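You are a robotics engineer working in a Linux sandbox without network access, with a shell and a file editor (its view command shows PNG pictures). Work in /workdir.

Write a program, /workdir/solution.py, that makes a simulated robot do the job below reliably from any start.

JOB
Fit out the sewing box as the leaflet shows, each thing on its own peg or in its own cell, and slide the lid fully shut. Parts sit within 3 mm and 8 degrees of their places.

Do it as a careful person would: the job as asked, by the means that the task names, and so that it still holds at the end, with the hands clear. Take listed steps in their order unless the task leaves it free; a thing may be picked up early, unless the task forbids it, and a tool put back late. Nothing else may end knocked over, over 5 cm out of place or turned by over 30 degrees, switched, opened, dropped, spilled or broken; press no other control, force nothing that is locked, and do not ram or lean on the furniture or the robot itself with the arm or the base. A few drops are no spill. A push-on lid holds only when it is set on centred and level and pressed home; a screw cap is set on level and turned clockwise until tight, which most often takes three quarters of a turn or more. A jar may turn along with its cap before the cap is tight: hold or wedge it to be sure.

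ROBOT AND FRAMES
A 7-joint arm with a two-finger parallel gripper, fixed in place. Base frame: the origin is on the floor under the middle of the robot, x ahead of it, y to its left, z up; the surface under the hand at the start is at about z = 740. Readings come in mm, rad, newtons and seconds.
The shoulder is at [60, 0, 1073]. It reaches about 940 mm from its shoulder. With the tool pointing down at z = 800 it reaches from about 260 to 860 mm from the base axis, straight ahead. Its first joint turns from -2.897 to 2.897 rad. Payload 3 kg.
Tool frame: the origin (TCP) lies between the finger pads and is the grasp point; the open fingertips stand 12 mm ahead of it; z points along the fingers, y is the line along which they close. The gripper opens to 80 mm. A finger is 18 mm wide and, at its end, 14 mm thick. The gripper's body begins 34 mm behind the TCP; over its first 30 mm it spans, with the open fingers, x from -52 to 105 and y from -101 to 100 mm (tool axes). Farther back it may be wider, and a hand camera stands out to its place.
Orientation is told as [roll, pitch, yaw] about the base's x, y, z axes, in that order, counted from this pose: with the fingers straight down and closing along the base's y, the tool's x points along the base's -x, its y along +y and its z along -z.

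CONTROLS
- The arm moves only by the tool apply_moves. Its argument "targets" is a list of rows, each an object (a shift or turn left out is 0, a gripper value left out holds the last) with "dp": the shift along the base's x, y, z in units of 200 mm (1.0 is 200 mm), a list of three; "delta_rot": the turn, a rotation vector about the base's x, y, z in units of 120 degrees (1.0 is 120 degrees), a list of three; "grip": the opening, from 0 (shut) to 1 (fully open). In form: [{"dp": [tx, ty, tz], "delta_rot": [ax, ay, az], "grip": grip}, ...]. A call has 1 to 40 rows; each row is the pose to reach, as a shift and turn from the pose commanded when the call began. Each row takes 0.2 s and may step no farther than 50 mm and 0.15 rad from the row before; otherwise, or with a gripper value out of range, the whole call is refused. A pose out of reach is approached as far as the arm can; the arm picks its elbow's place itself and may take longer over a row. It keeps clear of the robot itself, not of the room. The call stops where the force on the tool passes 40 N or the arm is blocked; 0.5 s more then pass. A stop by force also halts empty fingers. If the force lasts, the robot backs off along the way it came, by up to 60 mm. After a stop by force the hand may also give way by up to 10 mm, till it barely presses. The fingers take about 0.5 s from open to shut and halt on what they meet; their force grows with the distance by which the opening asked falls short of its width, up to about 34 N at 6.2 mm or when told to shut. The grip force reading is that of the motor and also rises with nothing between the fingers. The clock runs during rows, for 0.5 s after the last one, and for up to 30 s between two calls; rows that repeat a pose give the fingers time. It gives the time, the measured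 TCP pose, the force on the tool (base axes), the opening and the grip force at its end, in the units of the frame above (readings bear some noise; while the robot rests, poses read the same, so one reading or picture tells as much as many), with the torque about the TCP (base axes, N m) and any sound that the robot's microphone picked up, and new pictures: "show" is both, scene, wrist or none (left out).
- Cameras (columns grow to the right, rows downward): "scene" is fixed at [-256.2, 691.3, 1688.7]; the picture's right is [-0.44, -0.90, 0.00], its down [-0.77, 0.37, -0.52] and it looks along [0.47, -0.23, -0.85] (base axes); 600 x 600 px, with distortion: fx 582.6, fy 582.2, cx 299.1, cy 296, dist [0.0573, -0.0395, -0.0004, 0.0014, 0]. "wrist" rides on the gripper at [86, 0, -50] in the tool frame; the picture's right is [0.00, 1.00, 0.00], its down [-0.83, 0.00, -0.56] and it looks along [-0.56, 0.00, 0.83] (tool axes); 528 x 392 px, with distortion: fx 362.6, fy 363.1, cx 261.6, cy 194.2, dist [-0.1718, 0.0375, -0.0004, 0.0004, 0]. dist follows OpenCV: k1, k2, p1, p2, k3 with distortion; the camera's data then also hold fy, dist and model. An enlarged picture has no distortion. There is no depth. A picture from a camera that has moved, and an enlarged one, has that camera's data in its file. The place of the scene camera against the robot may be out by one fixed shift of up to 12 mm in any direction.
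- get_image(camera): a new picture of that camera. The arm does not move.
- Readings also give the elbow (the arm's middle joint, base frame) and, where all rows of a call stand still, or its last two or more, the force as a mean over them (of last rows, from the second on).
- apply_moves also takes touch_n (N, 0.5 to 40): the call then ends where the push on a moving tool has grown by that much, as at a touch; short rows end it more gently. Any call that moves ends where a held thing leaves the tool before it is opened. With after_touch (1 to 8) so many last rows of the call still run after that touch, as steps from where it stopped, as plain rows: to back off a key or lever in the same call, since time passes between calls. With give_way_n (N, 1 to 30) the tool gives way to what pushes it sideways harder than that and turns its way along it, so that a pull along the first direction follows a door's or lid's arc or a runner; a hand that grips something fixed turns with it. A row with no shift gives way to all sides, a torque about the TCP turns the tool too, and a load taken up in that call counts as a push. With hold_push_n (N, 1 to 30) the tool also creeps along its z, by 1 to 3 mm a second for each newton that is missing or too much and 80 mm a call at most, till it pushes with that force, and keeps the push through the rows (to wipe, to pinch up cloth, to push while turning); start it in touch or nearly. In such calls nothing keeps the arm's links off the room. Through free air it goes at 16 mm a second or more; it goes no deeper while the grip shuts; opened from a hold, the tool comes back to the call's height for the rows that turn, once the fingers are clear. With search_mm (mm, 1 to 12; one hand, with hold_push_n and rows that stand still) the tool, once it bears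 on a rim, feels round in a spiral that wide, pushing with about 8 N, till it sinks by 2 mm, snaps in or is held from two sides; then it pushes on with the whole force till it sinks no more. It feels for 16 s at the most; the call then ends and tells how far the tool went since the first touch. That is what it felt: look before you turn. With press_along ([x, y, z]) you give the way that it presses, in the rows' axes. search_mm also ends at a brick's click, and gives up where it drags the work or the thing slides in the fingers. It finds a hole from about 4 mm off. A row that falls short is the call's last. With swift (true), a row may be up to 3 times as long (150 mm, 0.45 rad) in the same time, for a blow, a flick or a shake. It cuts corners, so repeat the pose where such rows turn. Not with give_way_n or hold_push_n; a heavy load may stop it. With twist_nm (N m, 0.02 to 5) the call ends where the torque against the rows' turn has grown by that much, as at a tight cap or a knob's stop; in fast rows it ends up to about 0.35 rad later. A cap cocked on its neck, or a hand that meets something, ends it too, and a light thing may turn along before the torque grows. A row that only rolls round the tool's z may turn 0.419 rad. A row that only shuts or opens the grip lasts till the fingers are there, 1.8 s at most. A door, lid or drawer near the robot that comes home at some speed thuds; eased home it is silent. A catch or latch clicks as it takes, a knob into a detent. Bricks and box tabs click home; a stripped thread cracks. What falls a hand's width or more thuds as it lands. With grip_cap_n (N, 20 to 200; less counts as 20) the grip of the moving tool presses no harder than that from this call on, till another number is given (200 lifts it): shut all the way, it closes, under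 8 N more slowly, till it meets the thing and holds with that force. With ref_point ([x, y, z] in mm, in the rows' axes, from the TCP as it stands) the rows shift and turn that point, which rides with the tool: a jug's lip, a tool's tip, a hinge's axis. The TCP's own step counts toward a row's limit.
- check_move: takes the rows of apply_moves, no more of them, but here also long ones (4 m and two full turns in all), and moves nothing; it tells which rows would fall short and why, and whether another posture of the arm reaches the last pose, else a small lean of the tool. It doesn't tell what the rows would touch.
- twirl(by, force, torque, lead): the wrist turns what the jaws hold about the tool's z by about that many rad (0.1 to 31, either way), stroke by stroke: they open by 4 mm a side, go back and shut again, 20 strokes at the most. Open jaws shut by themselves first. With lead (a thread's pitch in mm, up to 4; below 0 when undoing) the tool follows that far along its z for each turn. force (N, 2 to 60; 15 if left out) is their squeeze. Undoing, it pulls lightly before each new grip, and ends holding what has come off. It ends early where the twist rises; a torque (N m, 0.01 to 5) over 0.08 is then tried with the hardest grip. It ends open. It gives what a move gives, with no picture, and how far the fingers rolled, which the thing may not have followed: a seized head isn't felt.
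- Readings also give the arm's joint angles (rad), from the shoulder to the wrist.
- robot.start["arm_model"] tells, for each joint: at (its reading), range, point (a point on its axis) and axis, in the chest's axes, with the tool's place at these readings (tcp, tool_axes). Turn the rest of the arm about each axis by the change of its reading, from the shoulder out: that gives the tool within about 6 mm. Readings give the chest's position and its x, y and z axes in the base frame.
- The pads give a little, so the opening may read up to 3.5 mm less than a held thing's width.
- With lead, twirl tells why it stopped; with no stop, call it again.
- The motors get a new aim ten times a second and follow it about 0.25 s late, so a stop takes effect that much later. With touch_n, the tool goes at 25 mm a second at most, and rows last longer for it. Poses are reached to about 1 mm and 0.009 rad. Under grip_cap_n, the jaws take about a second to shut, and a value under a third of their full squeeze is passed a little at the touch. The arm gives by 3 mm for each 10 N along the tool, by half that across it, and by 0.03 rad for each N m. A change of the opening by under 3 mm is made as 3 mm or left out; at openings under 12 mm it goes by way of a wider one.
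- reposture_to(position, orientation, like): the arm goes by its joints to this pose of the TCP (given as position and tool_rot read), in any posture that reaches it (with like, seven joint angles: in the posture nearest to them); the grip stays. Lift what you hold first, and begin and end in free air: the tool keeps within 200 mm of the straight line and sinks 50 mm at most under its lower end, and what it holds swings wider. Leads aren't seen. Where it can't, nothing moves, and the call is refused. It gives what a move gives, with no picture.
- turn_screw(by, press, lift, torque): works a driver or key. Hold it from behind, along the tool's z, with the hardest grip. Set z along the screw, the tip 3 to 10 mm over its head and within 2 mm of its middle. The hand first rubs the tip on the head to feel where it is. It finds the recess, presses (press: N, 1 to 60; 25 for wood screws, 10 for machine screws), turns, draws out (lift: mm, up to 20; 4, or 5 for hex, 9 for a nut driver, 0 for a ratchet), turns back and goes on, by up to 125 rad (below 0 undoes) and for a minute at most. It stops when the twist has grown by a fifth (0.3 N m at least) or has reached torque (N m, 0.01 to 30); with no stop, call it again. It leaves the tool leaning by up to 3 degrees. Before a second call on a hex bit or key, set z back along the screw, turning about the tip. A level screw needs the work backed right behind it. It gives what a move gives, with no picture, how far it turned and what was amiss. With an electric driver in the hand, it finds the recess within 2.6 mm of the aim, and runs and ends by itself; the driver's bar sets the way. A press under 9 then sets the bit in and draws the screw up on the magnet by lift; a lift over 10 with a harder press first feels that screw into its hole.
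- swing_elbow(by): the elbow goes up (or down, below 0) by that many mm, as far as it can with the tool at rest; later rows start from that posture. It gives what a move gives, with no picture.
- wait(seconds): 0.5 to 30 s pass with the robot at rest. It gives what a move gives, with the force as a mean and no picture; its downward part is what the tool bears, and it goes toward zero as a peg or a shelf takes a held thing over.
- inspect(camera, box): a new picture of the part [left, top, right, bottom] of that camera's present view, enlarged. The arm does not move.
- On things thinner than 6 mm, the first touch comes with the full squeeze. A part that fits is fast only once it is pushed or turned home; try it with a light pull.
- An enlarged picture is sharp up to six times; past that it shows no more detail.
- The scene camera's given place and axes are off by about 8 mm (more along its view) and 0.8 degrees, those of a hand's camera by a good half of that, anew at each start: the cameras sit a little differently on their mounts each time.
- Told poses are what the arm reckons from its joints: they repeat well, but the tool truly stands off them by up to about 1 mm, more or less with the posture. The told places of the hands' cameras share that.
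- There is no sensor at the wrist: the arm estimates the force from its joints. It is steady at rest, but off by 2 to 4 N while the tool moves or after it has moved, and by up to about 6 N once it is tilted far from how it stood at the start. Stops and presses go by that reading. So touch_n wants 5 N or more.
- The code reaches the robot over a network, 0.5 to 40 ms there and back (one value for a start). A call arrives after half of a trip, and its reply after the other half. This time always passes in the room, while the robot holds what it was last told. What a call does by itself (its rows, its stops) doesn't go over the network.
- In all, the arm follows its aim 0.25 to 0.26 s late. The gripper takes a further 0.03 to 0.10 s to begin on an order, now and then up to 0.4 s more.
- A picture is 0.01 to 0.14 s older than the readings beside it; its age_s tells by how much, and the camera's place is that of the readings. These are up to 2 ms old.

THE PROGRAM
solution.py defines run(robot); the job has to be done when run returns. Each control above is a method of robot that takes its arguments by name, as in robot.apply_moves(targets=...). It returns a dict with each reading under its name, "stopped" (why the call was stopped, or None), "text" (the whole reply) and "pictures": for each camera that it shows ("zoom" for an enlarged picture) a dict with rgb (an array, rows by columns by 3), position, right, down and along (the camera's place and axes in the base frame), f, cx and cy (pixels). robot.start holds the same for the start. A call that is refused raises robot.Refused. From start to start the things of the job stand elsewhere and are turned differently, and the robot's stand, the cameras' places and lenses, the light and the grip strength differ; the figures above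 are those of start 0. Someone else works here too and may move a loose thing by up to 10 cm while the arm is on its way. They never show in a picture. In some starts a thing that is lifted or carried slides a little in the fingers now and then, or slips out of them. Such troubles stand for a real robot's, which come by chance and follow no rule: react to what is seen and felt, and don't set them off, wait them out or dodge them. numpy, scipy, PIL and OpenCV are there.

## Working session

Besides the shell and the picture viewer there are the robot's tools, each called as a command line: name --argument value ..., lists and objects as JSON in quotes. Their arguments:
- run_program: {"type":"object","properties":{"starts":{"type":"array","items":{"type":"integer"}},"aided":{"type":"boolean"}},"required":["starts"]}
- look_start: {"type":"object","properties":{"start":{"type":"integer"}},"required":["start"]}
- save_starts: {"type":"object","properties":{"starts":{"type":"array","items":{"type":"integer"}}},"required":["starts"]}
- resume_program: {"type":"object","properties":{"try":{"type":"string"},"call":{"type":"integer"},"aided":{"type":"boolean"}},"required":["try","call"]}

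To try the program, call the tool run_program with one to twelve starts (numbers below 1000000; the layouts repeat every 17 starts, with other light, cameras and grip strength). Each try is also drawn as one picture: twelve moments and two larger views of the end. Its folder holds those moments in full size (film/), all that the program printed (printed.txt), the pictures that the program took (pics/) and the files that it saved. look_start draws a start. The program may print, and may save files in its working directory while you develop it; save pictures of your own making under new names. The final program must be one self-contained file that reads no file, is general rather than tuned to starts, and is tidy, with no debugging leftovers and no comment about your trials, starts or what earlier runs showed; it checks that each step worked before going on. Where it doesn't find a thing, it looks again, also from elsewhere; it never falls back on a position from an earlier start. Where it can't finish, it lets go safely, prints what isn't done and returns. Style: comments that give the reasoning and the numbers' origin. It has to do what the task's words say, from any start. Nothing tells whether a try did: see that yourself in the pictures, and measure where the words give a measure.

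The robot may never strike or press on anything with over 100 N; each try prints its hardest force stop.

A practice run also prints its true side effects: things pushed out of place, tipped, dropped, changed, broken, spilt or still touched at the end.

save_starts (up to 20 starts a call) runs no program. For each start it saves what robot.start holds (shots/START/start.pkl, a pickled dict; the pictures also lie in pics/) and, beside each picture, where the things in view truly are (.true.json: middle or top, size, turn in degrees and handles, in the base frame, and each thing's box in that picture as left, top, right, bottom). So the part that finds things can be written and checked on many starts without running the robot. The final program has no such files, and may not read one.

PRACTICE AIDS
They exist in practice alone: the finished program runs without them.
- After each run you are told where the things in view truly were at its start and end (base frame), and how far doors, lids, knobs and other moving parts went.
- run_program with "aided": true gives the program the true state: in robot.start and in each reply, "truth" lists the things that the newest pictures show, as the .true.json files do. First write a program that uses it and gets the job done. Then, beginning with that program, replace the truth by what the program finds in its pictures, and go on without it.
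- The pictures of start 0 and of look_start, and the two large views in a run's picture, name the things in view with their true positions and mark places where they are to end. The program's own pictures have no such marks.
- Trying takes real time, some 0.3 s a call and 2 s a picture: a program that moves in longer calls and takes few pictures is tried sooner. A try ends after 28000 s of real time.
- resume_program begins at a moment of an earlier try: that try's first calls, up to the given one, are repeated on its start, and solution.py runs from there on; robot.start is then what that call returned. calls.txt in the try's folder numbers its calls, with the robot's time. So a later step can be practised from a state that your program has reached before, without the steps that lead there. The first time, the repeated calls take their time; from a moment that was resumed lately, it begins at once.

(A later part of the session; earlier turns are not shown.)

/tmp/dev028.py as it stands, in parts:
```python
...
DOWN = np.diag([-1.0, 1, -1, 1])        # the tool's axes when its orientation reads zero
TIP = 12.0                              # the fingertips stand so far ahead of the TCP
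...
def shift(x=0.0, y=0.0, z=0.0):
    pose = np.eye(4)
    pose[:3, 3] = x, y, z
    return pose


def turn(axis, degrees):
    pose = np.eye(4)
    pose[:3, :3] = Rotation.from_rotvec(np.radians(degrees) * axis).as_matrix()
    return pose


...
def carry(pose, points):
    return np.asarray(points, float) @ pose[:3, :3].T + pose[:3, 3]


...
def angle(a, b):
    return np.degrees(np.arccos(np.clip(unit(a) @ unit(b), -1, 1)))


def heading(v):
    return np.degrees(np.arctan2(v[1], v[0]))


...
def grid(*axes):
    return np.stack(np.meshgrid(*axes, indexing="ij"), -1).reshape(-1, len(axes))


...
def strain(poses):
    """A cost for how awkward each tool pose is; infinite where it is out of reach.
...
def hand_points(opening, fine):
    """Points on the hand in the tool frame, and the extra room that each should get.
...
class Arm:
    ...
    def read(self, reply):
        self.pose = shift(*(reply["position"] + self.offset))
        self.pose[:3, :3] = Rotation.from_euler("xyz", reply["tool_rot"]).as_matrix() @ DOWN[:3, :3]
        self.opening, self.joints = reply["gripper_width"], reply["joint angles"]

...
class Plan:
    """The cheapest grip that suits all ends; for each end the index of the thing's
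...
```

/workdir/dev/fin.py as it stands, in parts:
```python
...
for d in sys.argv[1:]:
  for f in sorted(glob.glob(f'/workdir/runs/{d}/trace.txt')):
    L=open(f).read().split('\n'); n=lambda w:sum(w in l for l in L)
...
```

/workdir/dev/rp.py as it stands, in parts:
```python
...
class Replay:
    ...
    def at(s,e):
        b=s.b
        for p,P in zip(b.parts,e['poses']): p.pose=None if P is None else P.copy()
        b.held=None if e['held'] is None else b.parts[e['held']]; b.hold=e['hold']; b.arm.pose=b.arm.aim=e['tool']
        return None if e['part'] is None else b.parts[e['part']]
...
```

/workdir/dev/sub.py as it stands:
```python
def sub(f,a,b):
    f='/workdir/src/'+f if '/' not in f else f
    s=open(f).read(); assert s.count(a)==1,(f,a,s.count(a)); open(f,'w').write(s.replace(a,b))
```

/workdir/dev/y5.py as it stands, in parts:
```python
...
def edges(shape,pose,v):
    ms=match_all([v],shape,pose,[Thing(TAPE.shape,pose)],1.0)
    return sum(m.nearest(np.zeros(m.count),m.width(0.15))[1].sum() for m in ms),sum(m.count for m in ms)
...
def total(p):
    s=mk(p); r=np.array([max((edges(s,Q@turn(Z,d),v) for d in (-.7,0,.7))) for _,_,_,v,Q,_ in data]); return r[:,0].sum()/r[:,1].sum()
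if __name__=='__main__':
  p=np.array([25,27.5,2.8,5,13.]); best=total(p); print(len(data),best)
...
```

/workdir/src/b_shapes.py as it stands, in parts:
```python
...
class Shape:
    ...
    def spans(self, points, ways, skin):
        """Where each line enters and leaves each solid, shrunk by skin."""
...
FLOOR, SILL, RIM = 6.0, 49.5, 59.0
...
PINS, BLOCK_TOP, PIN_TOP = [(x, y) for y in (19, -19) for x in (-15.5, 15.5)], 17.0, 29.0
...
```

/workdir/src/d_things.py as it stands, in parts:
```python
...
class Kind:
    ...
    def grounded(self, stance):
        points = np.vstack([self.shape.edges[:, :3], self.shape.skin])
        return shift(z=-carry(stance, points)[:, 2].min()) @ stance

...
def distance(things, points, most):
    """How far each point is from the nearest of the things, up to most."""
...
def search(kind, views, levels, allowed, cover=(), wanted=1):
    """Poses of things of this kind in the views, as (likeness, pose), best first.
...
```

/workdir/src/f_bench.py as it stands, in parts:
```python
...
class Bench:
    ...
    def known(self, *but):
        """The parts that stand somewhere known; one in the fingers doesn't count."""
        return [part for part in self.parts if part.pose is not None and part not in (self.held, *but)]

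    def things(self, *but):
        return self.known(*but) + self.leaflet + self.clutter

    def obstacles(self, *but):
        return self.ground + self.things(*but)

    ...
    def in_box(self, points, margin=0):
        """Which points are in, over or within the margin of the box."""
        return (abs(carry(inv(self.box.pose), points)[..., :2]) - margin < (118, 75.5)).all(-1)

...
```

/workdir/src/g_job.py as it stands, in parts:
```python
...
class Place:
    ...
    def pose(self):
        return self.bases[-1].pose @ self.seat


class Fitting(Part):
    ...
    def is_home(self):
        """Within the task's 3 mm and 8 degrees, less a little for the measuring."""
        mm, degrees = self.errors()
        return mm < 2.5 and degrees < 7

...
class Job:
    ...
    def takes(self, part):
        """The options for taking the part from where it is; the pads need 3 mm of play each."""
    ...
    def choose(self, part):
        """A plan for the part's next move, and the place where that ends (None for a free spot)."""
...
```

run_program --starts '[34,36,38,41,43,49]' --aided true

```text
start 34: the program ran to its end; ended at 2306 s after 1380 calls; force stops 0; side effects: none; picture: runs/032_start34/film.png
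truly, at the start (base frame, mm): walnut sewing box middle [352.0, 571.0, 778.0], turned -45.0 degrees; long divider middle [45.0, 808.0, 757.0], turned -136.0 degrees; short divider middle [147.0, 719.0, 772.0], turned 45.0 degrees; short divider middle [183.0, 684.0, 772.0], turned 45.0 degrees; pink silk reel middle [584.0, 426.0, 766.0], turned -177.0 degrees; orange silk reel middle [483.0, 467.0, 766.0], turned 160.0 degrees; green silk reel middle [521.0, 532.0, 766.0], turned 132.0 degrees; purple silk reel middle [556.0, 488.0, 766.0], turned 133.0 degrees; brass thimble middle [694.0, 485.0, 750.0], turned -154.0 degrees; bobbin block middle [44.0, 526.0, 763.0], turned -111.0 degrees; cream bobbin middle [477.0, 342.0, 755.0], turned -30.0 degrees; cream bobbin middle [364.0, 229.0, 755.0], turned -158.0 degrees; cream bobbin middle [277.0, 282.0, 755.0], turned 14.0 degrees; cream bobbin middle [321.0, 257.0, 755.0], turned 167.0 degrees; red pincushion middle [-68.0, 618.0, 767.0], turned -21.0 degrees; round tape measure middle [465.0, 176.0, 758.0], turned 50.0 degrees
truly, at the end (base frame, mm): walnut sewing box middle [352.0, 572.0, 778.0], turned -44.0 degrees; long divider middle [361.0, 581.0, 771.0], turned -44.0 degrees; short divider middle [306.0, 578.0, 771.0], turned 46.0 degrees; short divider middle [359.0, 527.0, 771.0], turned 46.0 degrees; pink silk reel middle [431.0, 572.0, 778.0], turned -148.0 degrees; orange silk reel middle [353.0, 614.0, 771.0], turned 39.0 degrees; green silk reel middle [382.0, 602.0, 771.0], turned -56.0 degrees; purple silk reel middle [483.0, 338.0, 766.0], turned 42.0 degrees; brass thimble middle [442.0, 544.0, 780.0], turned -137.0 degrees; bobbin block middle [333.0, 553.0, 768.0], turned 135.0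 degrees; cream bobbin middle [393.0, 483.0, 760.0], turned -55.0 degrees; cream bobbin middle [331.0, 528.0, 778.0], turned 96.0 degrees; cream bobbin middle [309.0, 550.0, 778.0], turned -59.0 degrees; cream bobbin middle [357.0, 555.0, 778.0], turned 54.0 degrees; round tape measure middle [465.0, 176.0, 758.0], turned 50.0 degrees; clear sliding lid middle [225.0, 439.0, 760.0], turned -45.0 degrees
Not done: the pink reel is not seen in its place; the orange reel is not seen in its place; the purple reel is not seen in its place; the bobbin is not seen in its place; the lid is not shut

start 36: the program ran to its end; ended at 1131 s after 547 calls; force stops 0; side effects: none; picture: runs/032_start36/film.png
truly, at the start (base frame, mm): walnut sewing box middle [460.0, 531.0, 778.0], turned -45.0 degrees; long divider middle [190.0, 725.0, 766.0], turned -115.0 degrees; short divider middle [257.0, 681.0, 772.0], turned 45.0 degrees; short divider middle [292.0, 646.0, 772.0], turned 45.0 degrees; pink silk reel middle [601.0, 341.0, 766.0], turned 157.0 degrees; orange silk reel middle [786.0, 407.0, 757.0], turned 26.0 degrees; green silk reel middle [634.0, 424.0, 766.0], turned -128.0 degrees; purple silk reel middle [649.0, 475.0, 766.0], turned -148.0 degrees; brass thimble middle [737.0, 471.0, 750.0], turned 13.0 degrees; bobbin block middle [156.0, 537.0, 763.0], turned -154.0 degrees; cream bobbin middle [270.0, 540.0, 755.0], turned -18.0 degrees; cream bobbin middle [535.0, 257.0, 755.0], turned 69.0 degrees; cream bobbin middle [372.0, 210.0, 749.0], turned -43.0 degrees; cream bobbin middle [534.0, 364.0, 755.0], turned 71.0 degrees; red pincushion middle [66.0, 630.0, 767.0], turned 153.0 degrees; round tape measure middle [421.0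, 259.0, 758.0], turned 40.0 degrees
truly, at the end (base frame, mm): walnut sewing box middle [459.0, 532.0, 778.0], turned -45.0 degrees; long divider middle [468.0, 541.0, 771.0], turned -45.0 degrees; short divider middle [414.0, 538.0, 771.0], turned -135.0 degrees; short divider middle [466.0, 486.0, 771.0], turned 46.0 degrees; pink silk reel middle [430.0, 621.0, 771.0], turned 49.0 degrees; orange silk reel middle [506.0, 550.0, 766.0], turned -11.0 degrees; green silk reel middle [470.0, 570.0, 766.0], turned 51.0 degrees; purple silk reel middle [538.0, 529.0, 778.0], turned 30.0 degrees; brass thimble middle [549.0, 500.0, 783.0], turned 77.0 degrees; bobbin block middle [440.0, 512.0, 768.0], turned 135.0 degrees; cream bobbin middle [383.0, 594.0, 760.0], turned -9.0 degrees; cream bobbin middle [464.0, 515.0, 778.0], turned 159.0 degrees; cream bobbin middle [437.0, 488.0, 778.0], turned 7.0 degrees; cream bobbin middle [442.0, 536.0, 778.0], turned 70.0 degrees; red pincushion middle [66.0, 630.0, 767.0], turned 154.0 degrees; round tape measure middle [421.0, 259.0, 758.0], turned 40.0 degrees
Not done: the orange reel is not seen in its place; the green reel is not seen in its place; the purple reel is not seen in its place; the thimble is not seen in its place; the bobbin is not seen in its place; the lid is not shut

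start 38: the program ran to its end; ended at 1144 s after 602 calls; force stops 0; side effects: none; picture: runs/032_start38/film.png
truly, at the start (base frame, mm): walnut sewing box middle [460.0, 460.0, 778.0], turned -45.0 degrees; long divider middle [223.0, 644.0, 772.0], turned 45.0 degrees; short divider middle [257.0, 610.0, 772.0], turned 45.0 degrees; short divider middle [292.0, 575.0, 772.0], turned 45.0 degrees; pink silk reel middle [586.0, 340.0, 766.0], turned 42.0 degrees; orange silk reel middle [666.0, 410.0, 757.0], turned -121.0 degrees; green silk reel middle [757.0, 330.0, 757.0], turned -98.0 degrees; purple silk reel middle [834.0, 349.0, 757.0], turned 65.0 degrees; brass thimble middle [750.0, 271.0, 759.0], turned -30.0 degrees; bobbin block middle [201.0, 486.0, 763.0], turned -92.0 degrees; cream bobbin middle [503.0, 289.0, 755.0], turned -111.0 degrees; cream bobbin middle [421.0, 170.0, 755.0], turned -162.0 degrees; cream bobbin middle [564.0, 103.0, 755.0], turned -159.0 degrees; cream bobbin middle [503.0, 19.0, 749.0], turned -51.0 degrees; red pincushion middle [84.0, 668.0, 758.0], turned -58.0 degrees; round tape measure middle [512.0, 137.0, 758.0], turned -109.0 degrees
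truly, at the end (base frame, mm): walnut sewing box middle [460.0, 461.0, 778.0], turned -45.0 degrees; long divider middle [468.0, 470.0, 771.0], turned -45.0 degrees; short divider middle [414.0, 468.0, 771.0], turned 45.0 degrees; short divider middle [466.0, 416.0, 771.0], turned 45.0 degrees; orange silk reel middle [460.0, 521.0, 771.0], turned -132.0 degrees; green silk reel middle [490.0, 491.0, 771.0], turned -49.0 degrees; purple silk reel middle [520.0, 462.0, 771.0], turned 24.0 degrees; bobbin block middle [440.0, 441.0, 768.0], turned 135.0 degrees; cream bobbin middle [465.0, 444.0, 778.0], turned 130.0 degrees; cream bobbin middle [416.0, 438.0, 778.0], turned -100.0 degrees; cream bobbin middle [442.0, 465.0, 778.0], turned 15.0 degrees; cream bobbin middle [257.0, 398.0, 761.0], turned 52.0 degrees; red pincushion middle [84.0, 668.0, 758.0], turned -58.0 degrees; round tape measure middle [512.0, 137.0, 758.0], turned -109.0 degrees; clear sliding lid middle [333.0, 329.0, 760.0], turned -45.0 degrees; blue project board middle [398.0, 398.0, 744.0], turned -45.0 degrees
           ~~~^^^^^^
    _assert_stacked_square(a)
    ~~~~~~~~~~~~~~~~~~~~~~^^^
    raise LinAlgError('%d-dimensional array given. Array must be '
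            'at least two-dimensional' % a.ndim)
numpy.linalg.LinAlgError: 0-dimensional array given. Array must be at least two-dimensional

start 41: the program ran to its end; ended at 3938 s after 1898 calls; force stops 0; side effects: none; picture: runs/032_start41/film.png
truly, at the start (base frame, mm): walnut sewing box middle [814.0, 121.0, 778.0], turned -93.0 degrees; long divider middle [785.0, 401.0, 766.0], turned -89.0 degrees; short divider middle [713.0, 400.0, 772.0], turned 0.0 degrees; short divider middle [713.0, 350.0, 772.0], turned 0.0 degrees; pink silk reel middle [900.0, -99.0, 757.0], turned 61.0 degrees; orange silk reel middle [800.0, -195.0, 766.0], turned -55.0 degrees; green silk reel middle [816.0, -56.0, 766.0], turned -139.0 degrees; purple silk reel middle [755.0, -71.0, 766.0], turned 156.0 degrees; brass thimble middle [862.0, -38.0, 750.0], turned 130.0 degrees; bobbin block middle [505.0, 357.0, 763.0], turned -14.0 degrees; cream bobbin middle [550.0, -218.0, 750.0], turned -154.0 degrees; cream bobbin middle [509.0, -93.0, 755.0], turned -137.0 degrees; cream bobbin middle [570.0, -102.0, 755.0], turned -87.0 degrees; cream bobbin middle [470.0, -3.0, 751.0], turned 39.0 degrees; red pincushion middle [645.0, 493.0, 767.0], turned -176.0 degrees; round tape measure middle [474.0, -153.0, 757.0], turned 168.0 degrees
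truly, at the end (base frame, mm): walnut sewing box middle [821.0, 123.0, 778.0], turned -91.0 degrees; long divider middle [833.0, 122.0, 771.0], turned -91.0 degrees; short divider middle [793.0, 86.0, 771.0], turned -1.0 degrees; short divider middle [793.0, 160.0, 771.0], turned -1.0 degrees; pink silk reel middle [868.0, 141.0, 767.0], turned -139.0 degrees; orange silk reel middle [772.0, 60.0, 766.0], turned 103.0 degrees; green silk reel middle [586.0, -121.0, 766.0], turned 33.0 degrees; purple silk reel middle [857.0, 61.0, 766.0], turned 103.0 degrees; brass thimble middle [861.0, 38.0, 780.0], turned -130.0 degrees; bobbin block middle [795.0, 129.0, 768.0], turned -93.0 degrees; cream bobbin middle [776.0, 96.0, 780.0], turned 28.0 degrees; cream bobbin middle [813.0, 113.0, 778.0], turned -70.0 degrees; cream bobbin middle [764.0, 122.0, 778.0], turned -41.0 degrees; cream bobbin middle [794.0, 108.0, 778.0], turned -137.0 degrees; red pincushion middle [645.0, 493.0, 767.0], turned -176.0 degrees; round tape measure middle [477.0, -151.0, 759.0], turned 170.0 degrees
Not done: the pink reel is not seen in its place; the orange reel is not seen in its place; the green reel is not seen in its place; the purple reel is not seen in its place; the bobbin block is not seen in its place; the bobbin is not seen in its place; the bobbin is not seen in its place; the bobbin is not seen in its place; the lid is not shut

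start 43: the program ran to its end; ended at 1054 s after 571 calls; force stops 0; side effects: none; picture: runs/032_start43/film.png
truly, at the start (base frame, mm): walnut sewing box middle [460.0, 531.0, 778.0], turned -45.0 degrees; long divider middle [157.0, 780.0, 757.0], turned -123.0 degrees; short divider middle [257.0, 681.0, 772.0], turned 45.0 degrees; short divider middle [292.0, 646.0, 772.0], turned 45.0 degrees; pink silk reel middle [754.0, 344.0, 766.0], turned 14.0 degrees; orange silk reel middle [561.0, 368.0, 766.0], turned -146.0 degrees; green silk reel middle [780.0, 412.0, 757.0], turned -48.0 degrees; purple silk reel middle [731.0, 439.0, 757.0], turned 109.0 degrees; brass thimble middle [612.0, 419.0, 759.0], turned -15.0 degrees; bobbin block middle [220.0, 535.0, 763.0], turned -29.0 degrees; cream bobbin middle [462.0, 240.0, 755.0], turned -38.0 degrees; cream bobbin middle [429.0, 162.0, 746.0], turned 28.0 degrees; cream bobbin middle [536.0, 331.0, 755.0], turned 81.0 degrees; cream bobbin middle [530.0, 75.0, 746.0], turned 162.0 degrees; red pincushion middle [-3.0, 688.0, 758.0], turned -54.0 degrees; round tape measure middle [384.0, 227.0, 758.0], turned 133.0 degrees
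truly, at the end (base frame, mm): walnut sewing box middle [479.0, 555.0, 778.0], turned -36.0 degrees; long divider middle [486.0, 565.0, 771.0], turned -36.0 degrees; short divider middle [493.0, 511.0, 771.0], turned 54.0 degrees; short divider middle [433.0, 555.0, 771.0], turned 54.0 degrees; pink silk reel middle [437.0, 639.0, 771.0], turned 178.0 degrees; orange silk reel middle [471.0, 614.0, 771.0], turned -161.0 degrees; green silk reel middle [505.0, 589.0, 771.0], turned 177.0 degrees; purple silk reel middle [538.0, 564.0, 771.0], turned -133.0 degrees; brass thimble middle [573.0, 540.0, 780.0], turned -127.0 degrees; bobbin block middle [464.0, 533.0, 768.0], turned -37.0 degrees; cream bobbin middle [463.0, 558.0, 778.0], turned -177.0 degrees; cream bobbin middle [440.0, 528.0, 778.0], turned 7.0 degrees; cream bobbin middle [488.0, 539.0, 778.0], turned 119.0 degrees; cream bobbin middle [464.0, 509.0, 778.0], turned 69.0 degrees; red pincushion middle [-3.0, 688.0, 758.0], turned -54.0 degrees; round tape measure middle [384.0, 227.0, 758.0], turned 133.0 degrees
Done: all parts are in place and the lid is shut.

start 49: the program ran to its end; ended at 849 s after 400 calls; force stops 0; side effects: none; picture: runs/032_start49/film.png
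truly, at the start (base frame, mm): walnut sewing box middle [651.0, 50.0, 778.0], turned -90.0 degrees; long divider middle [690.0, 333.0, 766.0], turned 92.0 degrees; short divider middle [613.0, 300.0, 772.0], turned 0.0 degrees; short divider middle [613.0, 250.0, 772.0], turned 0.0 degrees; pink silk reel middle [712.0, -107.0, 766.0], turned 49.0 degrees; orange silk reel middle [774.0, -33.0, 757.0], turned -168.0 degrees; green silk reel middle [776.0, -153.0, 757.0], turned -105.0 degrees; purple silk reel middle [850.0, -238.0, 757.0], turned 136.0 degrees; brass thimble middle [735.0, -233.0, 759.0], turned 36.0 degrees; bobbin block middle [410.0, 244.0, 763.0], turned -47.0 degrees; cream bobbin middle [462.0, -241.0, 755.0], turned 95.0 degrees; cream bobbin middle [499.0, -199.0, 755.0], turned 17.0 degrees; cream bobbin middle [426.0, -216.0, 755.0], turned -80.0 degrees; cream bobbin middle [458.0, -295.0, 755.0], turned -132.0 degrees; red pincushion middle [472.0, 330.0, 767.0], turned 7.0 degrees; round tape measure middle [380.0, -321.0, 755.0], turned -57.0 degrees
truly, at the end (base frame, mm): walnut sewing box middle [651.0, 51.0, 778.0], turned -90.0 degrees; long divider middle [664.0, 51.0, 771.0], turned -90.0 degrees; short divider middle [624.0, 14.0, 771.0], turned 0.0 degrees; short divider middle [625.0, 88.0, 771.0], turned 0.0 degrees; pink silk reel middle [695.0, 135.0, 771.0], turned 142.0 degrees; orange silk reel middle [695.0, 93.0, 771.0], turned 170.0 degrees; green silk reel middle [695.0, 51.0, 771.0], turned -106.0 degrees; purple silk reel middle [694.0, 9.0, 771.0], turned 120.0 degrees; brass thimble middle [694.0, -33.0, 780.0], turned 66.0 degrees; bobbin block middle [625.0, 51.0, 768.0], turned -89.0 degrees; cream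 bobbin middle [606.0, 35.0, 778.0], turned 0.0 degrees; cream bobbin middle [601.0, -20.0, 760.0], turned -32.0 degrees; cream bobbin middle [606.0, 66.0, 778.0], turned -92.0 degrees; cream bobbin middle [600.0, -42.0, 760.0], turned -15.0 degrees; red pincushion middle [472.0, 330.0, 767.0], turned 7.0 degrees; round tape measure middle [380.0, -321.0, 755.0], turned -57.0 degrees
Not done: the bobbin is not seen in its place; the bobbin is not seen in its place; the lid is not shut
```

```bash
cd /workdir && python3 dev/sm.py 032_start38 | tail -32 | cut -c1-190; python3 dev/sm.py 032_start49 | cut -c1-170 | grep -v -E "hold|STOP|track" | tail -32
```

```text
 File "solution.py", line 2341, in work
 self.install(part)
 ~~~~~~~~~~~~^^^^^^
 File "solution.py", line 2189, in install
 return self.check_seat(part) and part.is_home()
 ~~~~~~~~~~~~~~~^^^^^^
 File "solution.py", line 2170, in check_seat
 return self.is_seated(part, views)
 ~~~~~~~~~~~~~~^^^^^^^^^^^^^
 File "solution.py", line 2418, in g
 r = f(self, *a, **k); _S["before"] = before; after(self, r, *a); return r
 ~~~~~^^^^^^^^^^^^^
 File "solution.py", line 2446, in _seat
 if len(views) < 3 or not r or not part.is_home(): _say("seat" if len(views) < 3 else "reseat", part.kind.name, sc, f"s{likeness(part.kind, part.pose, views, j.bench.cover(part)):.2f}", "HOM
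 ~~~~~~~~^^^^^^^^^^^^^^^^^^^^^^^^^^^^^^^^^^^^^^^^^^^^^^^^^^
 File "solution.py", line 928, in likeness
 for m in match_all(views, kind.shape, pose, cover, 1.0):
 ~~~~~~~~~^^^^^^^^^^^^^^^^^^^^^^^^^^^^^^^^^^^^^
 File "solution.py", line 622, in match_all
 matches = [Match(view, shape, pose, cover, reach) for view in views]
 ~~~~~^^^^^^^^^^^^^^^^^^^^^^^^^^^^^^^^^
 File "solution.py", line 582, in __init__
 points, ways, outward = shape.outline(carry(inv(pose), view.eye))
 ~~~^^^^^^
 _assert_stacked_square(a)
 ~~~~~~~~~~~~~~~~~~~~~~^^^
 raise LinAlgError('%d-dimensional array given. Array must be '
 'at least two-dimensional' % a.ndim)
numpy.linalg.LinAlgError: 0-dimensional array given. Array must be at least two-dimensional
[1144s p188] end cpu 216s mem 293 MB
[557s p90] drag False bobbin [-11.4 -9.7 0.]
[557s p90] plan True cost 12.6 grip 4.9 w 20.2 rooms [8.5 1.7] (tilt 9 spin 53 r 544) (tilt 15 spin 87 r 583)
[557s p90] drag False bobbin [-1.2 -15. 0.]
[586s p92] locate bobbin fit0.41 find0.42,0.17,0.09 [71.1 -50.2 11.2] tilt 0 yaw 60 | e [0.6 -0.7 -1.5] tilt 0 yaw -32.0
[586s p92] plan True cost inf grip 4.9 w 20.2 rooms [0. 0.] (tilt 68 spin 64 r 544) (tilt 45 spin 28 r 583)
[586s p92] make_room False
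[602s p94] locate bobbin fit0.69 [266.8 -225.2 5.9] tilt 0 yaw 0 | e [0.5 -0.3 -2.] tilt 0 yaw -80.0
[602s p94] plan True cost 16.6 grip 4.9 w 20.2 rooms [8. 1.6] (tilt 0 spin -29 r 426) (tilt 0 spin -36 r 550)
[617s p95] HOOK drop bobbin 0.65 [101.8 -120.9 72.2]
[619s p95] DROPPED  [116.9 -76.6 49.2] force [-0.6, -0.7, 0.2] q [-1 0 24]
   ok: bob 73/57 0.7
[671s p105] locate bobbin fit0.75 [291.5 -189. 6.7] tilt 0 yaw 0 | e [0.1 -0.3 -1.5] tilt 0 yaw 95.0
[671s p105] plan True cost 15.9 grip 4.9 w 20.2 rooms [8.5 1.8] (tilt 0 spin 76 r 469) (tilt 0 spin -63 r 547)
[688s p106] HOOK drop bobbin 1.0 [15.1 -45.2 71.6]
[690s p106] DROPPED  [-0.4 -0.2 49.3] force [-1.4, -0.4, 0.7] q [-12 9 31]
[700s p108] seat bobbin fit0.52 find0.52 s0.50 HOME err 0.9 mm 0.1 deg [0.2 -0.4 0.8] | e [-0.2 -0.5 -1.7] tilt 0 yaw 0.0
[751s p113] locate bobbin fit0.43 find0.43 [70.9 -50.2 11.2] tilt 0 yaw 60 | e [0.2 -0.6 -1.6] tilt 0 yaw -32.0
[751s p113] plan True cost inf grip 4.9 w 20.2 rooms [-9.6 0.] (tilt 45 spin 18 r 538) (tilt 45 spin 100 r 594)
[751s p113] plan True cost 15.2 grip 4.9 w 20.2 rooms [8. 1.5] (tilt 15 spin -43 r 494) (tilt 15 spin -5 r 585)
[751s p113] drag False bobbin [-15. 0.6 0.]
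[782s p115] locate bobbin fit0.35 find0.45 [93.4 -50.8 13.4] tilt 0 yaw 102 | e [0.9 -0.9 0.7] tilt 0 yaw -15.0
[782s p115] plan True cost inf grip 4.9 w 20.2 rooms [-9.5 0.] (tilt 45 spin 18 r 538) (tilt 45 spin 100 r 594)
[782s p115] plan True cost inf grip 4.9 w 20.2 rooms [-9.5 0.] (tilt 45 spin 18 r 538) (tilt 45 spin 100 r 594)
[782s p115] make_room False
[810s p117] locate bobbin fit0.45 [92.7 -51.4 10.9] tilt 0 yaw 102 | e [0.3 -0.1 -1.9] tilt 0 yaw -15.0
[810s p117] plan True cost inf grip 4.9 w 20.2 rooms [-9.9 0.] (tilt 45 spin 63 r 544) (tilt 45 spin 103 r 593)
[810s p117] plan True cost 14.7 grip 4.9 w 20.2 rooms [9.5 1.3] (tilt 15 spin 52 r 544) (tilt 15 spin -93 r 583)
[810s p117] drag False bobbin [-1.2 -15. 0.]
[836s p119] locate bobbin fit0.45 [70.8 -50.2 11.1] tilt 0 yaw 60 | e [0.2 -0.6 -1.7] tilt 0 yaw -32.0
[836s p119] make_room False
[836s p119] recheck ['0.9', '0.8', '0.8', '0.5', '0.6', '0.7', '0.5', '0.9', '1.2', '98.1', '91.0', '0.8', '0.8']
[849s p119] end cpu 249s mem 309 MB
```

```bash
cd /workdir && cat > dev/dr.py <<'EOF'
import sys,re,glob
def sh(l):
    l=re.sub(r'\s+',' ',l).replace('[ ','[').replace(' ]',']'); return l
for f in sorted(glob.glob(f'/workdir/runs/{sys.argv[1]}/trace.txt')):
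    L=open(f).read().split('\n'); print('==',f.split('/')[-2])
    for i,l in enumerate(L):
        if 'HOOK' in l:
            out=[re.search(r'p\d+',l).group(0)+' '+l.split('drop ')[1][:3]]; n=0
            for m in L[i+1:]:
                if 'HOOK' in m: break
                m=sh(m)
                if '] locate' in m and 'locate box' not in m:
                    k=re.search(r'(\[[^\]]*\]) (tilt \d+) yaw (-?\d+)',m[12:]); e=re.search(r'est-true (\[[^\]]*\]) tilt (\d+)',m)
                    out.append('L'+m.split('locate ')[1][:3]+(k.group(1)+k.group(2)[4:]+'/'+k.group(3) if k else 'NONE' if 'NONE' in m else 'HOME')+('!' if e and max(abs(float(x)) for x in e.group(1)[1:-1].split())>4 else ''))
                elif 'plan' in m:
                    c=re.search(r'cost (\S+)',m).group(1)
                    if not out[-1].startswith('c'): out.append('c'+c)
                elif 'grasp' in m: out.append('G+' if 'True' in m else 'G-')
                elif 'drag' in m and out[-1]!='D-': out.append('D+' if 'True' in m else 'D-')
                elif 'make_room' in m: out.append('R+' if 'True' in m else 'R-'); 
                elif '] seat' in m: out.append('HOME' if 'HOME' in m else 'not')
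                if out[-1] in('HOME','R-') or 'HOME' in out[-1] or 'NONE' in out[-1] or len(out)>12: break
            print(' '.join(out))
EOF
python3 dev/dr.py '032_*'
```

```text
== 032_start34
p35 pin Lpin[58. 52.2 29.8] 42/43 cinf D+ R+ Lpin[58.9 53.2 29.9] 48/44 cinf D- R-
p44 ora Lora[-21.6 32. 26.1] 52/57 cinf Lpin[58.8 53.4 29.8] 48/44 cinf R-
p53 gre Lgre[100.7 112. 8.7] 0/30 c3.9 G+ HOME
p71 pur Lpur[93.6 34. 44.2] 61/64 c12.8 G+ Lpur[200.7 -1.8 17.6] 0/105 c4.3 G+ Lpur[196.9 0.6 17.3] 0/15 c4.3 G+ Lpur[196.9 1.4 17.4] 0/-0 c4.3 G+
p202 bob Lbob[91.5 -35.8 11.5] 0/105 cinf D- R-
p209 bob Lbob[142.4 -175.3 6.2] 0/135 c13.3 G+ HOME
p220 bob HOME
p225 bob HOME
== 032_start36
p37 pin Lpin[113.6 -4.7 66.8] 0/150 c12.3 G+ HOME
p46 ora Lora[17.1 45.5 18.8] 90/-12 cinf R-
p53 gre not Lgre[-19.8 34.5 18.3] 90/50 cinf Lora[20.5 45.9 18.6] 90/-11 R-
p64 pur Lpur[57. 53.3 29.7] 39/58 cinf D+ R+ not Lpur[58. 53.5 29.9] 42/57 cinf D+ R+ not Lpur[57.4 52.6 29.8] 38/56 cinf
p113 bob HOME
p118 bob HOME
p123 bob Lbob[-98.5 -9.8 11.1] 0/60 cinf D- c24.8 D- Lgre[-19.6 34.7 18.3] 91/50 R-
p132 bob Lbob[270.6 -148. 10.3] 90/-92 c9.9 G+ Lbob[273.3 -150.5 6.1] 0/90 c16.9 G+ HOME
== 032_start38
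p39 pin Lpin[-54.3 31.6 22.7] 0/75 c13.7 G+ HOME
p50 ora Lora[83.8 134.4 3.5] 90/-53 c3.0 G+ Lora[255.8 -73.8 13.1] 90/91 c6.6 G+ Lora[243.7 -90.5 17.4] 0/105 c3.0 G+ HOME
p69 gre HOME
p74 pur Lpur[322.8 43.5 12.6] 90/38 c7.0 G+ Lpur[244.5 -91.5 17.5] 0/105 c3.0 G+ HOME
p103 bob Lbob[200. -118.2 6.5] 0/-0 c13.1 G+ HOME
p114 bob HOME
p119 bob Lbob[57.6 -103.5 9.9] 90/59 c6.5 G+ Lbob[-282.5 -178.4 9.8] 90/87 c9.8 G+ Lbob[-284. -173.3 5.9] 0/-150 c13.3 G+ HOME
p138 bob LbobNONE
== 032_start41
p37 pin Lpin[-19.1 49.7 30.] 62/32 cinf R-
p44 ora Lora[66.5 -49.7 18.3] 90/101 cinf R-
p51 gre Lgre[117.4 21.3 66.5] 0/-0 c4.7 G+ Lgre[250.6 -139.8 17.5] 0/-75 c4.7 G+ Lgre[250.4 -139.5 17.2] 0/-75 c4.7 G+ Lgre[250.5 -139.7 17.5] 0/-75 c4.8 G+
p150 pur Lpur[60. 38.6 18.1] 90/104 cinf Lpin[-21.1 48.1 18.2] 90/30 Lora[66.5 -49.8 18.6] 90/103 R-
p208 bob Lbob[1.3 -53.9 30.] 0/15 cinf D- c15.4 D- Lora[65.7 -47.5 17.9] 90/102 R-
p217 bob Lbob[84.7 -96.3 6.2] 0/120 c14.6 G+ HOME
p228 bob Lbob[221.5 -250.7 6.2] 0/-60 c16.9 G+ not Lbob[-25.6 -42.2 32.4] 90/-25 cinf Lbob[0.7 -53.3 29.5] 0/15 cinf Lpin[-21.3 48.2 18.3] 90/30 R-
p245 bob not Lbob[25.9 -51.8 33.3] 90/0 c21.4 G- not Lbob[28.4 -50.3 32.6] 98/-0 c39.0 G- not Lbob[29.5 -50.4 32.7] 97/-3 c19.3 G-
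== 032_start43
p35 pin Lpin[-60.6 40.9 22.8] 0/90 c15.2 G+ HOME
p46 ora Lora[82. -4.4 22.9] 0/105 c20.7 G- Lora[82.5 0.3 22.7] 0/107 c24.5 G- Lora[79.8 -0.1 22.6] 0/110 c25.0 G- Lora[74.8 -0. 23.2] 0/114 c15.4 G+
p66 gre Lgre[94.4 49.8 47.8] 37/64 c12.1 G+ Lgre[261.7 -220.9 17.5] 0/105 c3.0 G+ HOME
p81 pur Lpur[166.5 73. 4.1] 90/125 c9.8 G+ Lpur[260.2 -202.8 12.7] 90/-141 c6.7 G+ Lpur[262.6 -221.4 17.2] 0/105 c3.0 G+ HOME
p112 bob Lbob[23.3 -22.7 32.7] 90/127 c13.5 G+ Lbob[241.6 -214.7 10.2] 90/89 c9.9 G+ Lbob[246.3 -219.5 6.5] 0/90 c12.0 G+ HOME
p138 bob Lbob[96.2 -93.6 6.3] 0/165 c14.7 G+ HOME
p149 bob Lbob[68.8 -160.1 8.9] 0/45 c14.3 G+ HOME
p160 bob HOME
== 032_start49
p35 pin Lpin[49. 49.3 43.4] 35/-14 c20.0 G+ HOME
p46 ora Lora[33.7 91.2 17.6] 0/0 c3.4 G+ HOME
p57 gre HOME
p62 pur HOME
p79 bob Lbob[71.3 -50.4 11.] 0/60 cinf R-
p86 bob Lbob[93.2 -53.4 16.2] 23/102 cinf D- c16.3 D- c12.6 D- Lbob[71.1 -50.2 11.2] 0/60 cinf R-
p95 bob Lbob[102.9 -121.5 7.9] 14/0 c19.2 G+ HOME
p106 bob HOME
```

```bash
cd /workdir && python3 dev/sm.py 032_start43 | cut -c1-170 | awk '/p46\]/,/p66\]/' | head -30; grep -n "hand_points\|clearance(" src/*.py
```

```text
[271s p46] HOOK drop orange reel 0.55 [82.1 -4. 72.2]
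[273s p46] DROPPED  [123. -47.1 66.5] force [0.2, 0.5, -0.8] q [-6 5 43]
[286s p50] locate orange reel fit0.00 find0.67 fit0.67 [82. -4.4 22.9] tilt 0 yaw 105 | e [-1.1 -0.6 -0.] tilt 0 yaw -179.0
[286s p50] plan True cost 20.7 grip 4.9 w 25.9 rooms [2.3 8.1] (tilt 16 spin 44 r 651) (tilt 0 spin -41 r 713)
[298s p51] grasp False opening 31.9
[303s p53] track box True 0.65 [464.6 535.4 748.4] -43.2
[303s p53] locate orange reel fit0.55 [82.5 0.3 22.7] tilt 0 yaw 107 | e [-1. 0.2 0.] tilt 0 yaw 173.0
[303s p53] plan True cost 24.5 grip 4.9 w 25.9 rooms [1.3 8.1] (tilt 16 spin 61 r 665) (tilt 0 spin -39 r 719)
[316s p54] grasp False opening 31.9
[322s p56] track box True 0.65 [472.4 545.8 748.4] -39.5
[322s p56] locate orange reel fit0.57 [79.8 -0.1 22.6] tilt 0 yaw 110 | e [-1.1 -0.1 -0.1] tilt 0 yaw 174.0
[322s p56] plan True cost 25.0 grip 4.9 w 25.9 rooms [1.3 8.1] (tilt 16 spin 79 r 683) (tilt 0 spin -36 r 730)
[336s p57] grasp False opening 31.9
   ok: ora 50/59 0.5
[376s p65] locate green reel fit0.71 [327.3 64. 8.6] tilt 0 yaw 0 | e [-0.6 0.1 -0.5] tilt 0 yaw -48.0
[376s p65] plan True cost 6.8 grip 0.4 w 25.9 rooms [10. 8.5] (tilt 15 spin -60 r 826) (tilt 15 spin -29 r 734)
[388s p66] HOOK drop green reel 0.75 [89. 48.6 73.2]
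src/d_things.py:119:        return [grip for grip in self.all_grips if clearance(itself, grip.pose[None], grip.width + 6)[0] > 0.3]
src/e_arm.py:75:def hand_points(opening, fine):
src/e_arm.py:100:def clearance(things, tools, opening, fine=True, most=10.0):
src/e_arm.py:102:    points, extra = hand_points(round(opening), fine)
src/e_arm.py:227:        room = clearance(self.obstacles, self.tools[g, some], self.grips[g].width + self.play, fine)
src/f_bench.py:54:        room = clearance(obstacles, tools, OPEN, fine, mm)
```

```bash
cd /workdir/dev && cat > tb.py <<'EOF'
"""benchmark of tight spots"""
from rp import *
def real():
    for d in sorted(glob.glob('/workdir/runs/032*')):
        d=d.split('/')[-1]; R=Replay(d); L=open(f'/workdir/runs/{d}/trace.txt').read().split('\n')
        for l in L:
            if 'HOOK' in l:
                n=int(l.split()[1][1:-1]); es=[e for e in R.ev if e['pic']>n and e['name']=='locate' and e['part']>2]
                e0=[e for e in R.ev if e['pic']==n and e['name']=='let'][0]
                if not es or es[0]['part']!=e0['part']: continue
                part=R.at(es[0])
                if part.pose is not None and R.b.in_box(part.middle) and not part.is_home(): yield f'{d[9:]}:{n}',R,part
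def synth(kindname,count,seed=0,runs=('031_start70','031_start66','031_start75','031_start67')):
    rng=np.random.default_rng(seed); Rs=[Replay(d) for d in runs]; k=0
    while k<count:
        R=Rs[k%len(Rs)]; j=R.job; b=R.b; R.at([e for e in R.ev if e['name']=='stock'][0])
        i={'reel':rng.integers(3,7),'bobbin':rng.integers(9,13),'thimble':7}[kindname]
        for p in j.steps[:i]: p.pose=p.home
        part=j.steps[i]
        for _ in range(1000):
            tilt=90*(rng.random()<0.6); back=rng.random()<(0.25 if kindname=='bobbin' else 0.7)
            P=part.kind.grounded(turn(Z,rng.uniform(0,360))@turn(X,tilt)); P=shift(*-carry(P,part.shape.middle)[:2])@P
            x,y=rng.uniform(-110,110),rng.uniform(17,67) if back else rng.uniform(-67,12)
            z=FLOOR+(BLOCK_TOP if kindname=='bobbin' and abs(x)<28 and not back else 0)
            part.pose=b.box.pose@shift(x,y,z+0.05)@P
            pts=carry(part.pose,part.shape.edges[:,:3])
            if distance(b.things(part),pts,1).min()>-0.01 and min(distance([part],carry(o.pose,o.shape.edges[:,:3]),1).min() for o in b.known(part))>0: break
        k+=1; yield f'{kindname}{k}',R,part
def where(R,part):
    P=inv(R.b.box.pose)@part.pose; return f'{carry(P,part.shape.middle).round().astype(int)} t{angle(P[:3,2],Z):.0f} h{heading(P[:3,2]):.0f}'.replace('  ',' ')
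EOF
cat > z4.py <<'EOF'
from tb import *
import itertools
def clear2(things,tools,opening,fine,extra=1.0,most=10.0):
    points,ex=hand_points(round(opening),fine)
    spots=points@tools[:,:3,:3].transpose(0,2,1)+tools[:,None,:3,3]
    return np.minimum((distance(things,spots,most+3)-ex/3*extra).min(1),most)
def pinches(part):
    shape=part.shape; half=min(shape.radius,30)+6
    steps=np.arange(-half,half,1.5); n=len(steps); raster=grid(steps,[0],steps)
    def most(a,grow=0): return cv2.dilate(a,np.ones((13+2*grow,13+2*grow),np.uint8),anchor=(12+grow,6+grow))
    out=[]
    for yaw,tilt,roll in grid(range(0,180,10),range(-45,46,15),range(-16,17,8)):
        tool=shift(*part.middle)@turn(Z,yaw)@turn(Y,tilt)@turn(X,roll)@DOWN
        local=inv(part.pose)@tool
        enter,leave=shape.spans(carry(local,raster),local[None,:3,1],0); hit=leave>enter
        lo,hi=(np.where(hit,a,-99).max(1).reshape(n,n) for a in (-enter,leave))
        thick=np.maximum(lo+hi,0); inner,outer=most(thick,-2),most(thick,1); lo,hi=most(lo),most(hi)
        slack=lo+hi-inner
        x,_,z=raster.T.reshape(3,n,n)
        cost=slack/2+2*(outer-inner)+np.hypot(x,np.maximum(-z,0))/5
        ok=(inner>4)&(slack<10)&(outer-inner<3)&(lo+hi<74)
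        for i,k in np.argwhere(ok):
            out.append((cost[i,k],lo[i,k]+hi[i,k],inner[i,k],tool@shift(x[i,k],(hi[i,k]-lo[i,k])/2,z[i,k]-TIP)))
    return out
def fish(R,part,play=4,extra=1.0):
    c=pinches(part); obst=R.b.obstacles(part)
    cost,span_,inner=np.array([x[:3] for x in c]).T; tools=np.array([x[3] for x in c])
    low=carry(tools,(0,0,TIP)) if False else tools[:,2,3]
    tools=np.vstack([tools,tools@turn(Z,180)]); cost,span_=np.tile(cost,2),np.tile(span_,2)
    cost=cost+strain(tools); opening=np.ceil(span_+play); total=np.full(len(cost),np.inf); rooms=np.zeros(len(cost)); N=0
    for o in np.unique(opening):
        idx=np.nonzero((opening==o)&np.isfinite(cost))[0]; N+=len(idx)
        for ch in np.array_split(idx,len(idx)//2000+1):
            if not len(ch): continue
            r=clear2(obst,tools[ch],o,False,extra,4); total[ch]=np.where(r>0.4,cost[ch]+12/np.maximum(r,0.4),np.inf)
    best=(np.inf,0,0,None)
    for k,i in enumerate(np.argsort(total)[:3000]):
        if total[i]>=best[0]: break
        r=clear2(obst,tools[i][None],opening[i],True,extra,4)[0]
        if r>0.4 and cost[i]+12/r<best[0]: best=(cost[i]+12/r,r,opening[i],tools[i])
    return best,N
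if __name__=='__main__':
  for name,R,part in real():
    t=time.time(); old=Plan(R.job.takes(part)).cost; ch=R.job.choose(part)[0].cost; t1=time.time(); (c,r,o,T),N=fish(R,part)
    print(name,part.kind.name[:3],where(R,part),f'old {old:.0f}/{ch:.0f} new {c:.1f} room {r:.1f} open {o}',f'{t1-t:.0f}s {time.time()-t1:.0f}s',N,flush=True)
EOF
OMP_NUM_THREADS=1 timeout 570 python3 z4.py
```

```text
Traceback (most recent call last):
  File "/workdir/dev/z4.py", line 44, in <module>
    t=time.time(); old=Plan(R.job.takes(part)).cost; ch=R.job.choose(part)[0].cost; t1=time.time(); (c,r,o,T),N=fish(R,part)
                                                                                                                ~~~~^^^^^^^^
  File "/workdir/dev/z4.py", line 26, in fish
    c=pinches(part); obst=R.b.obstacles(part)
  File "/workdir/dev/z4.py", line 17, in pinches
    thick=np.maximum(lo+hi,0); inner,outer=most(thick,-2),most(thick,1); lo,hi=most(lo),most(hi)
                                           ~~~~^^^^^^^^^^
  File "/workdir/dev/z4.py", line 10, in most
    def most(a,grow=0): return cv2.dilate(a,np.ones((13+2*grow,13+2*grow),np.uint8),anchor=(12+grow,6+grow))
                               ~~~~~~~~~~^^^^^^^^^^^^^^^^^^^^^^^^^^^^^^^^^^^^^^^^^^^^^^^^^^^^^^^^^^^^^^^^^^^
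cv2.error: OpenCV(4.12.0) /io/opencv/modules/imgproc/src/filterengine.hpp:367: error: (-215:Assertion failed) anchor.inside(Rect(0, 0, ksize.width, ksize.height)) in function 'normalizeAnchor'
```

```bash
cd /workdir/dev && python3 - <<'EOF'
from sub import sub
sub('/workdir/dev/z4.py',"np.ones((13+2*grow,13+2*grow),np.uint8),anchor=(12+grow,6+grow))","np.pad(np.ones((13+2*grow,13+2*grow),np.uint8),2-grow),anchor=(14,8))")
EOF
OMP_NUM_THREADS=1 timeout 570 python3 z4.py
```

```text
34:35 pin [58 52 30] t42 h168 old inf/inf new 8.7 room 3.0 open 34.0 2s 27s 315636
34:44 ora [-22 32 26] t52 h-171 old inf/inf new 19.2 room 1.0 open 45.0 1s 38s 303083
34:71 pur [94 34 44] t61 h86 old 10/13 new 6.8 room 3.9 open 30.0 1s 24s 305272
34:202 bob [ 92 -36 11] t0 h-124 old inf/inf new inf room 0.0 open 0 5s 28s 225739
36:37 pin [114 -5 67] t0 h107 old 0/12 new 3.1 room 4.0 open 30.0 1s 43s 475478
36:46 ora [17 45 19] t90 h-58 old inf/inf new 24.2 room 1.0 open 36.0 2s 34s 286389
36:53 gre [-20 35 18] t90 h-175 old inf/inf new inf room 0.0 open 0 2s 36s 316532
36:64 pur [57 53 30] t39 h174 old inf/inf new 16.9 room 1.7 open 32.0 1s 30s 311125
36:123 bob [-98 -10 11] t0 h-147 old inf/inf new inf room 0.0 open 0 7s 20s 203797
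38:39 pin [-54 32 23] t0 h142 old 5/14 new 6.3 room 4.0 open 30.0 2s 40s 466799
41:37 pin [-19 50 30] t62 h27 old inf/inf new 15.0 room 1.9 open 43.0 1s 11s 113368
41:44 ora [ 66 -50 18] t90 h104 old inf/inf new inf room 0.0 open 0 1s 27s 305780
41:51 gre [117 21 66] t0 h-116 old 0/5 new 3.5 room 4.0 open 29.0 0s 20s 309643
41:150 pur [60 39 18] t90 h106 old inf/inf new inf room 0.0 open 0 1s 16s 168219
41:208 bob [ 1 -54 30] t0 h-146 old inf/inf new inf room 0.0 open 0 4s 21s 192783
41:245 bob [ 26 -52 33] t90 h3 old 21/21 new 20.1 room 0.9 open 24.0 4s 22s 217538
43:35 pin [-61 41 23] t0 h151 old 8/15 new 8.1 room 2.3 open 30.0 2s 37s 413690
43:46 ora [82 -4 23] t0 h168 old 19/21 new 17.5 room 1.1 open 30.0 2s 51s 464703/workdir/dev/z4.py:20: RuntimeWarning: overflow encountered in multiply
  cost=slack/2+2*(outer-inner)+np.hypot(x,np.maximum(-z,0))/5
```

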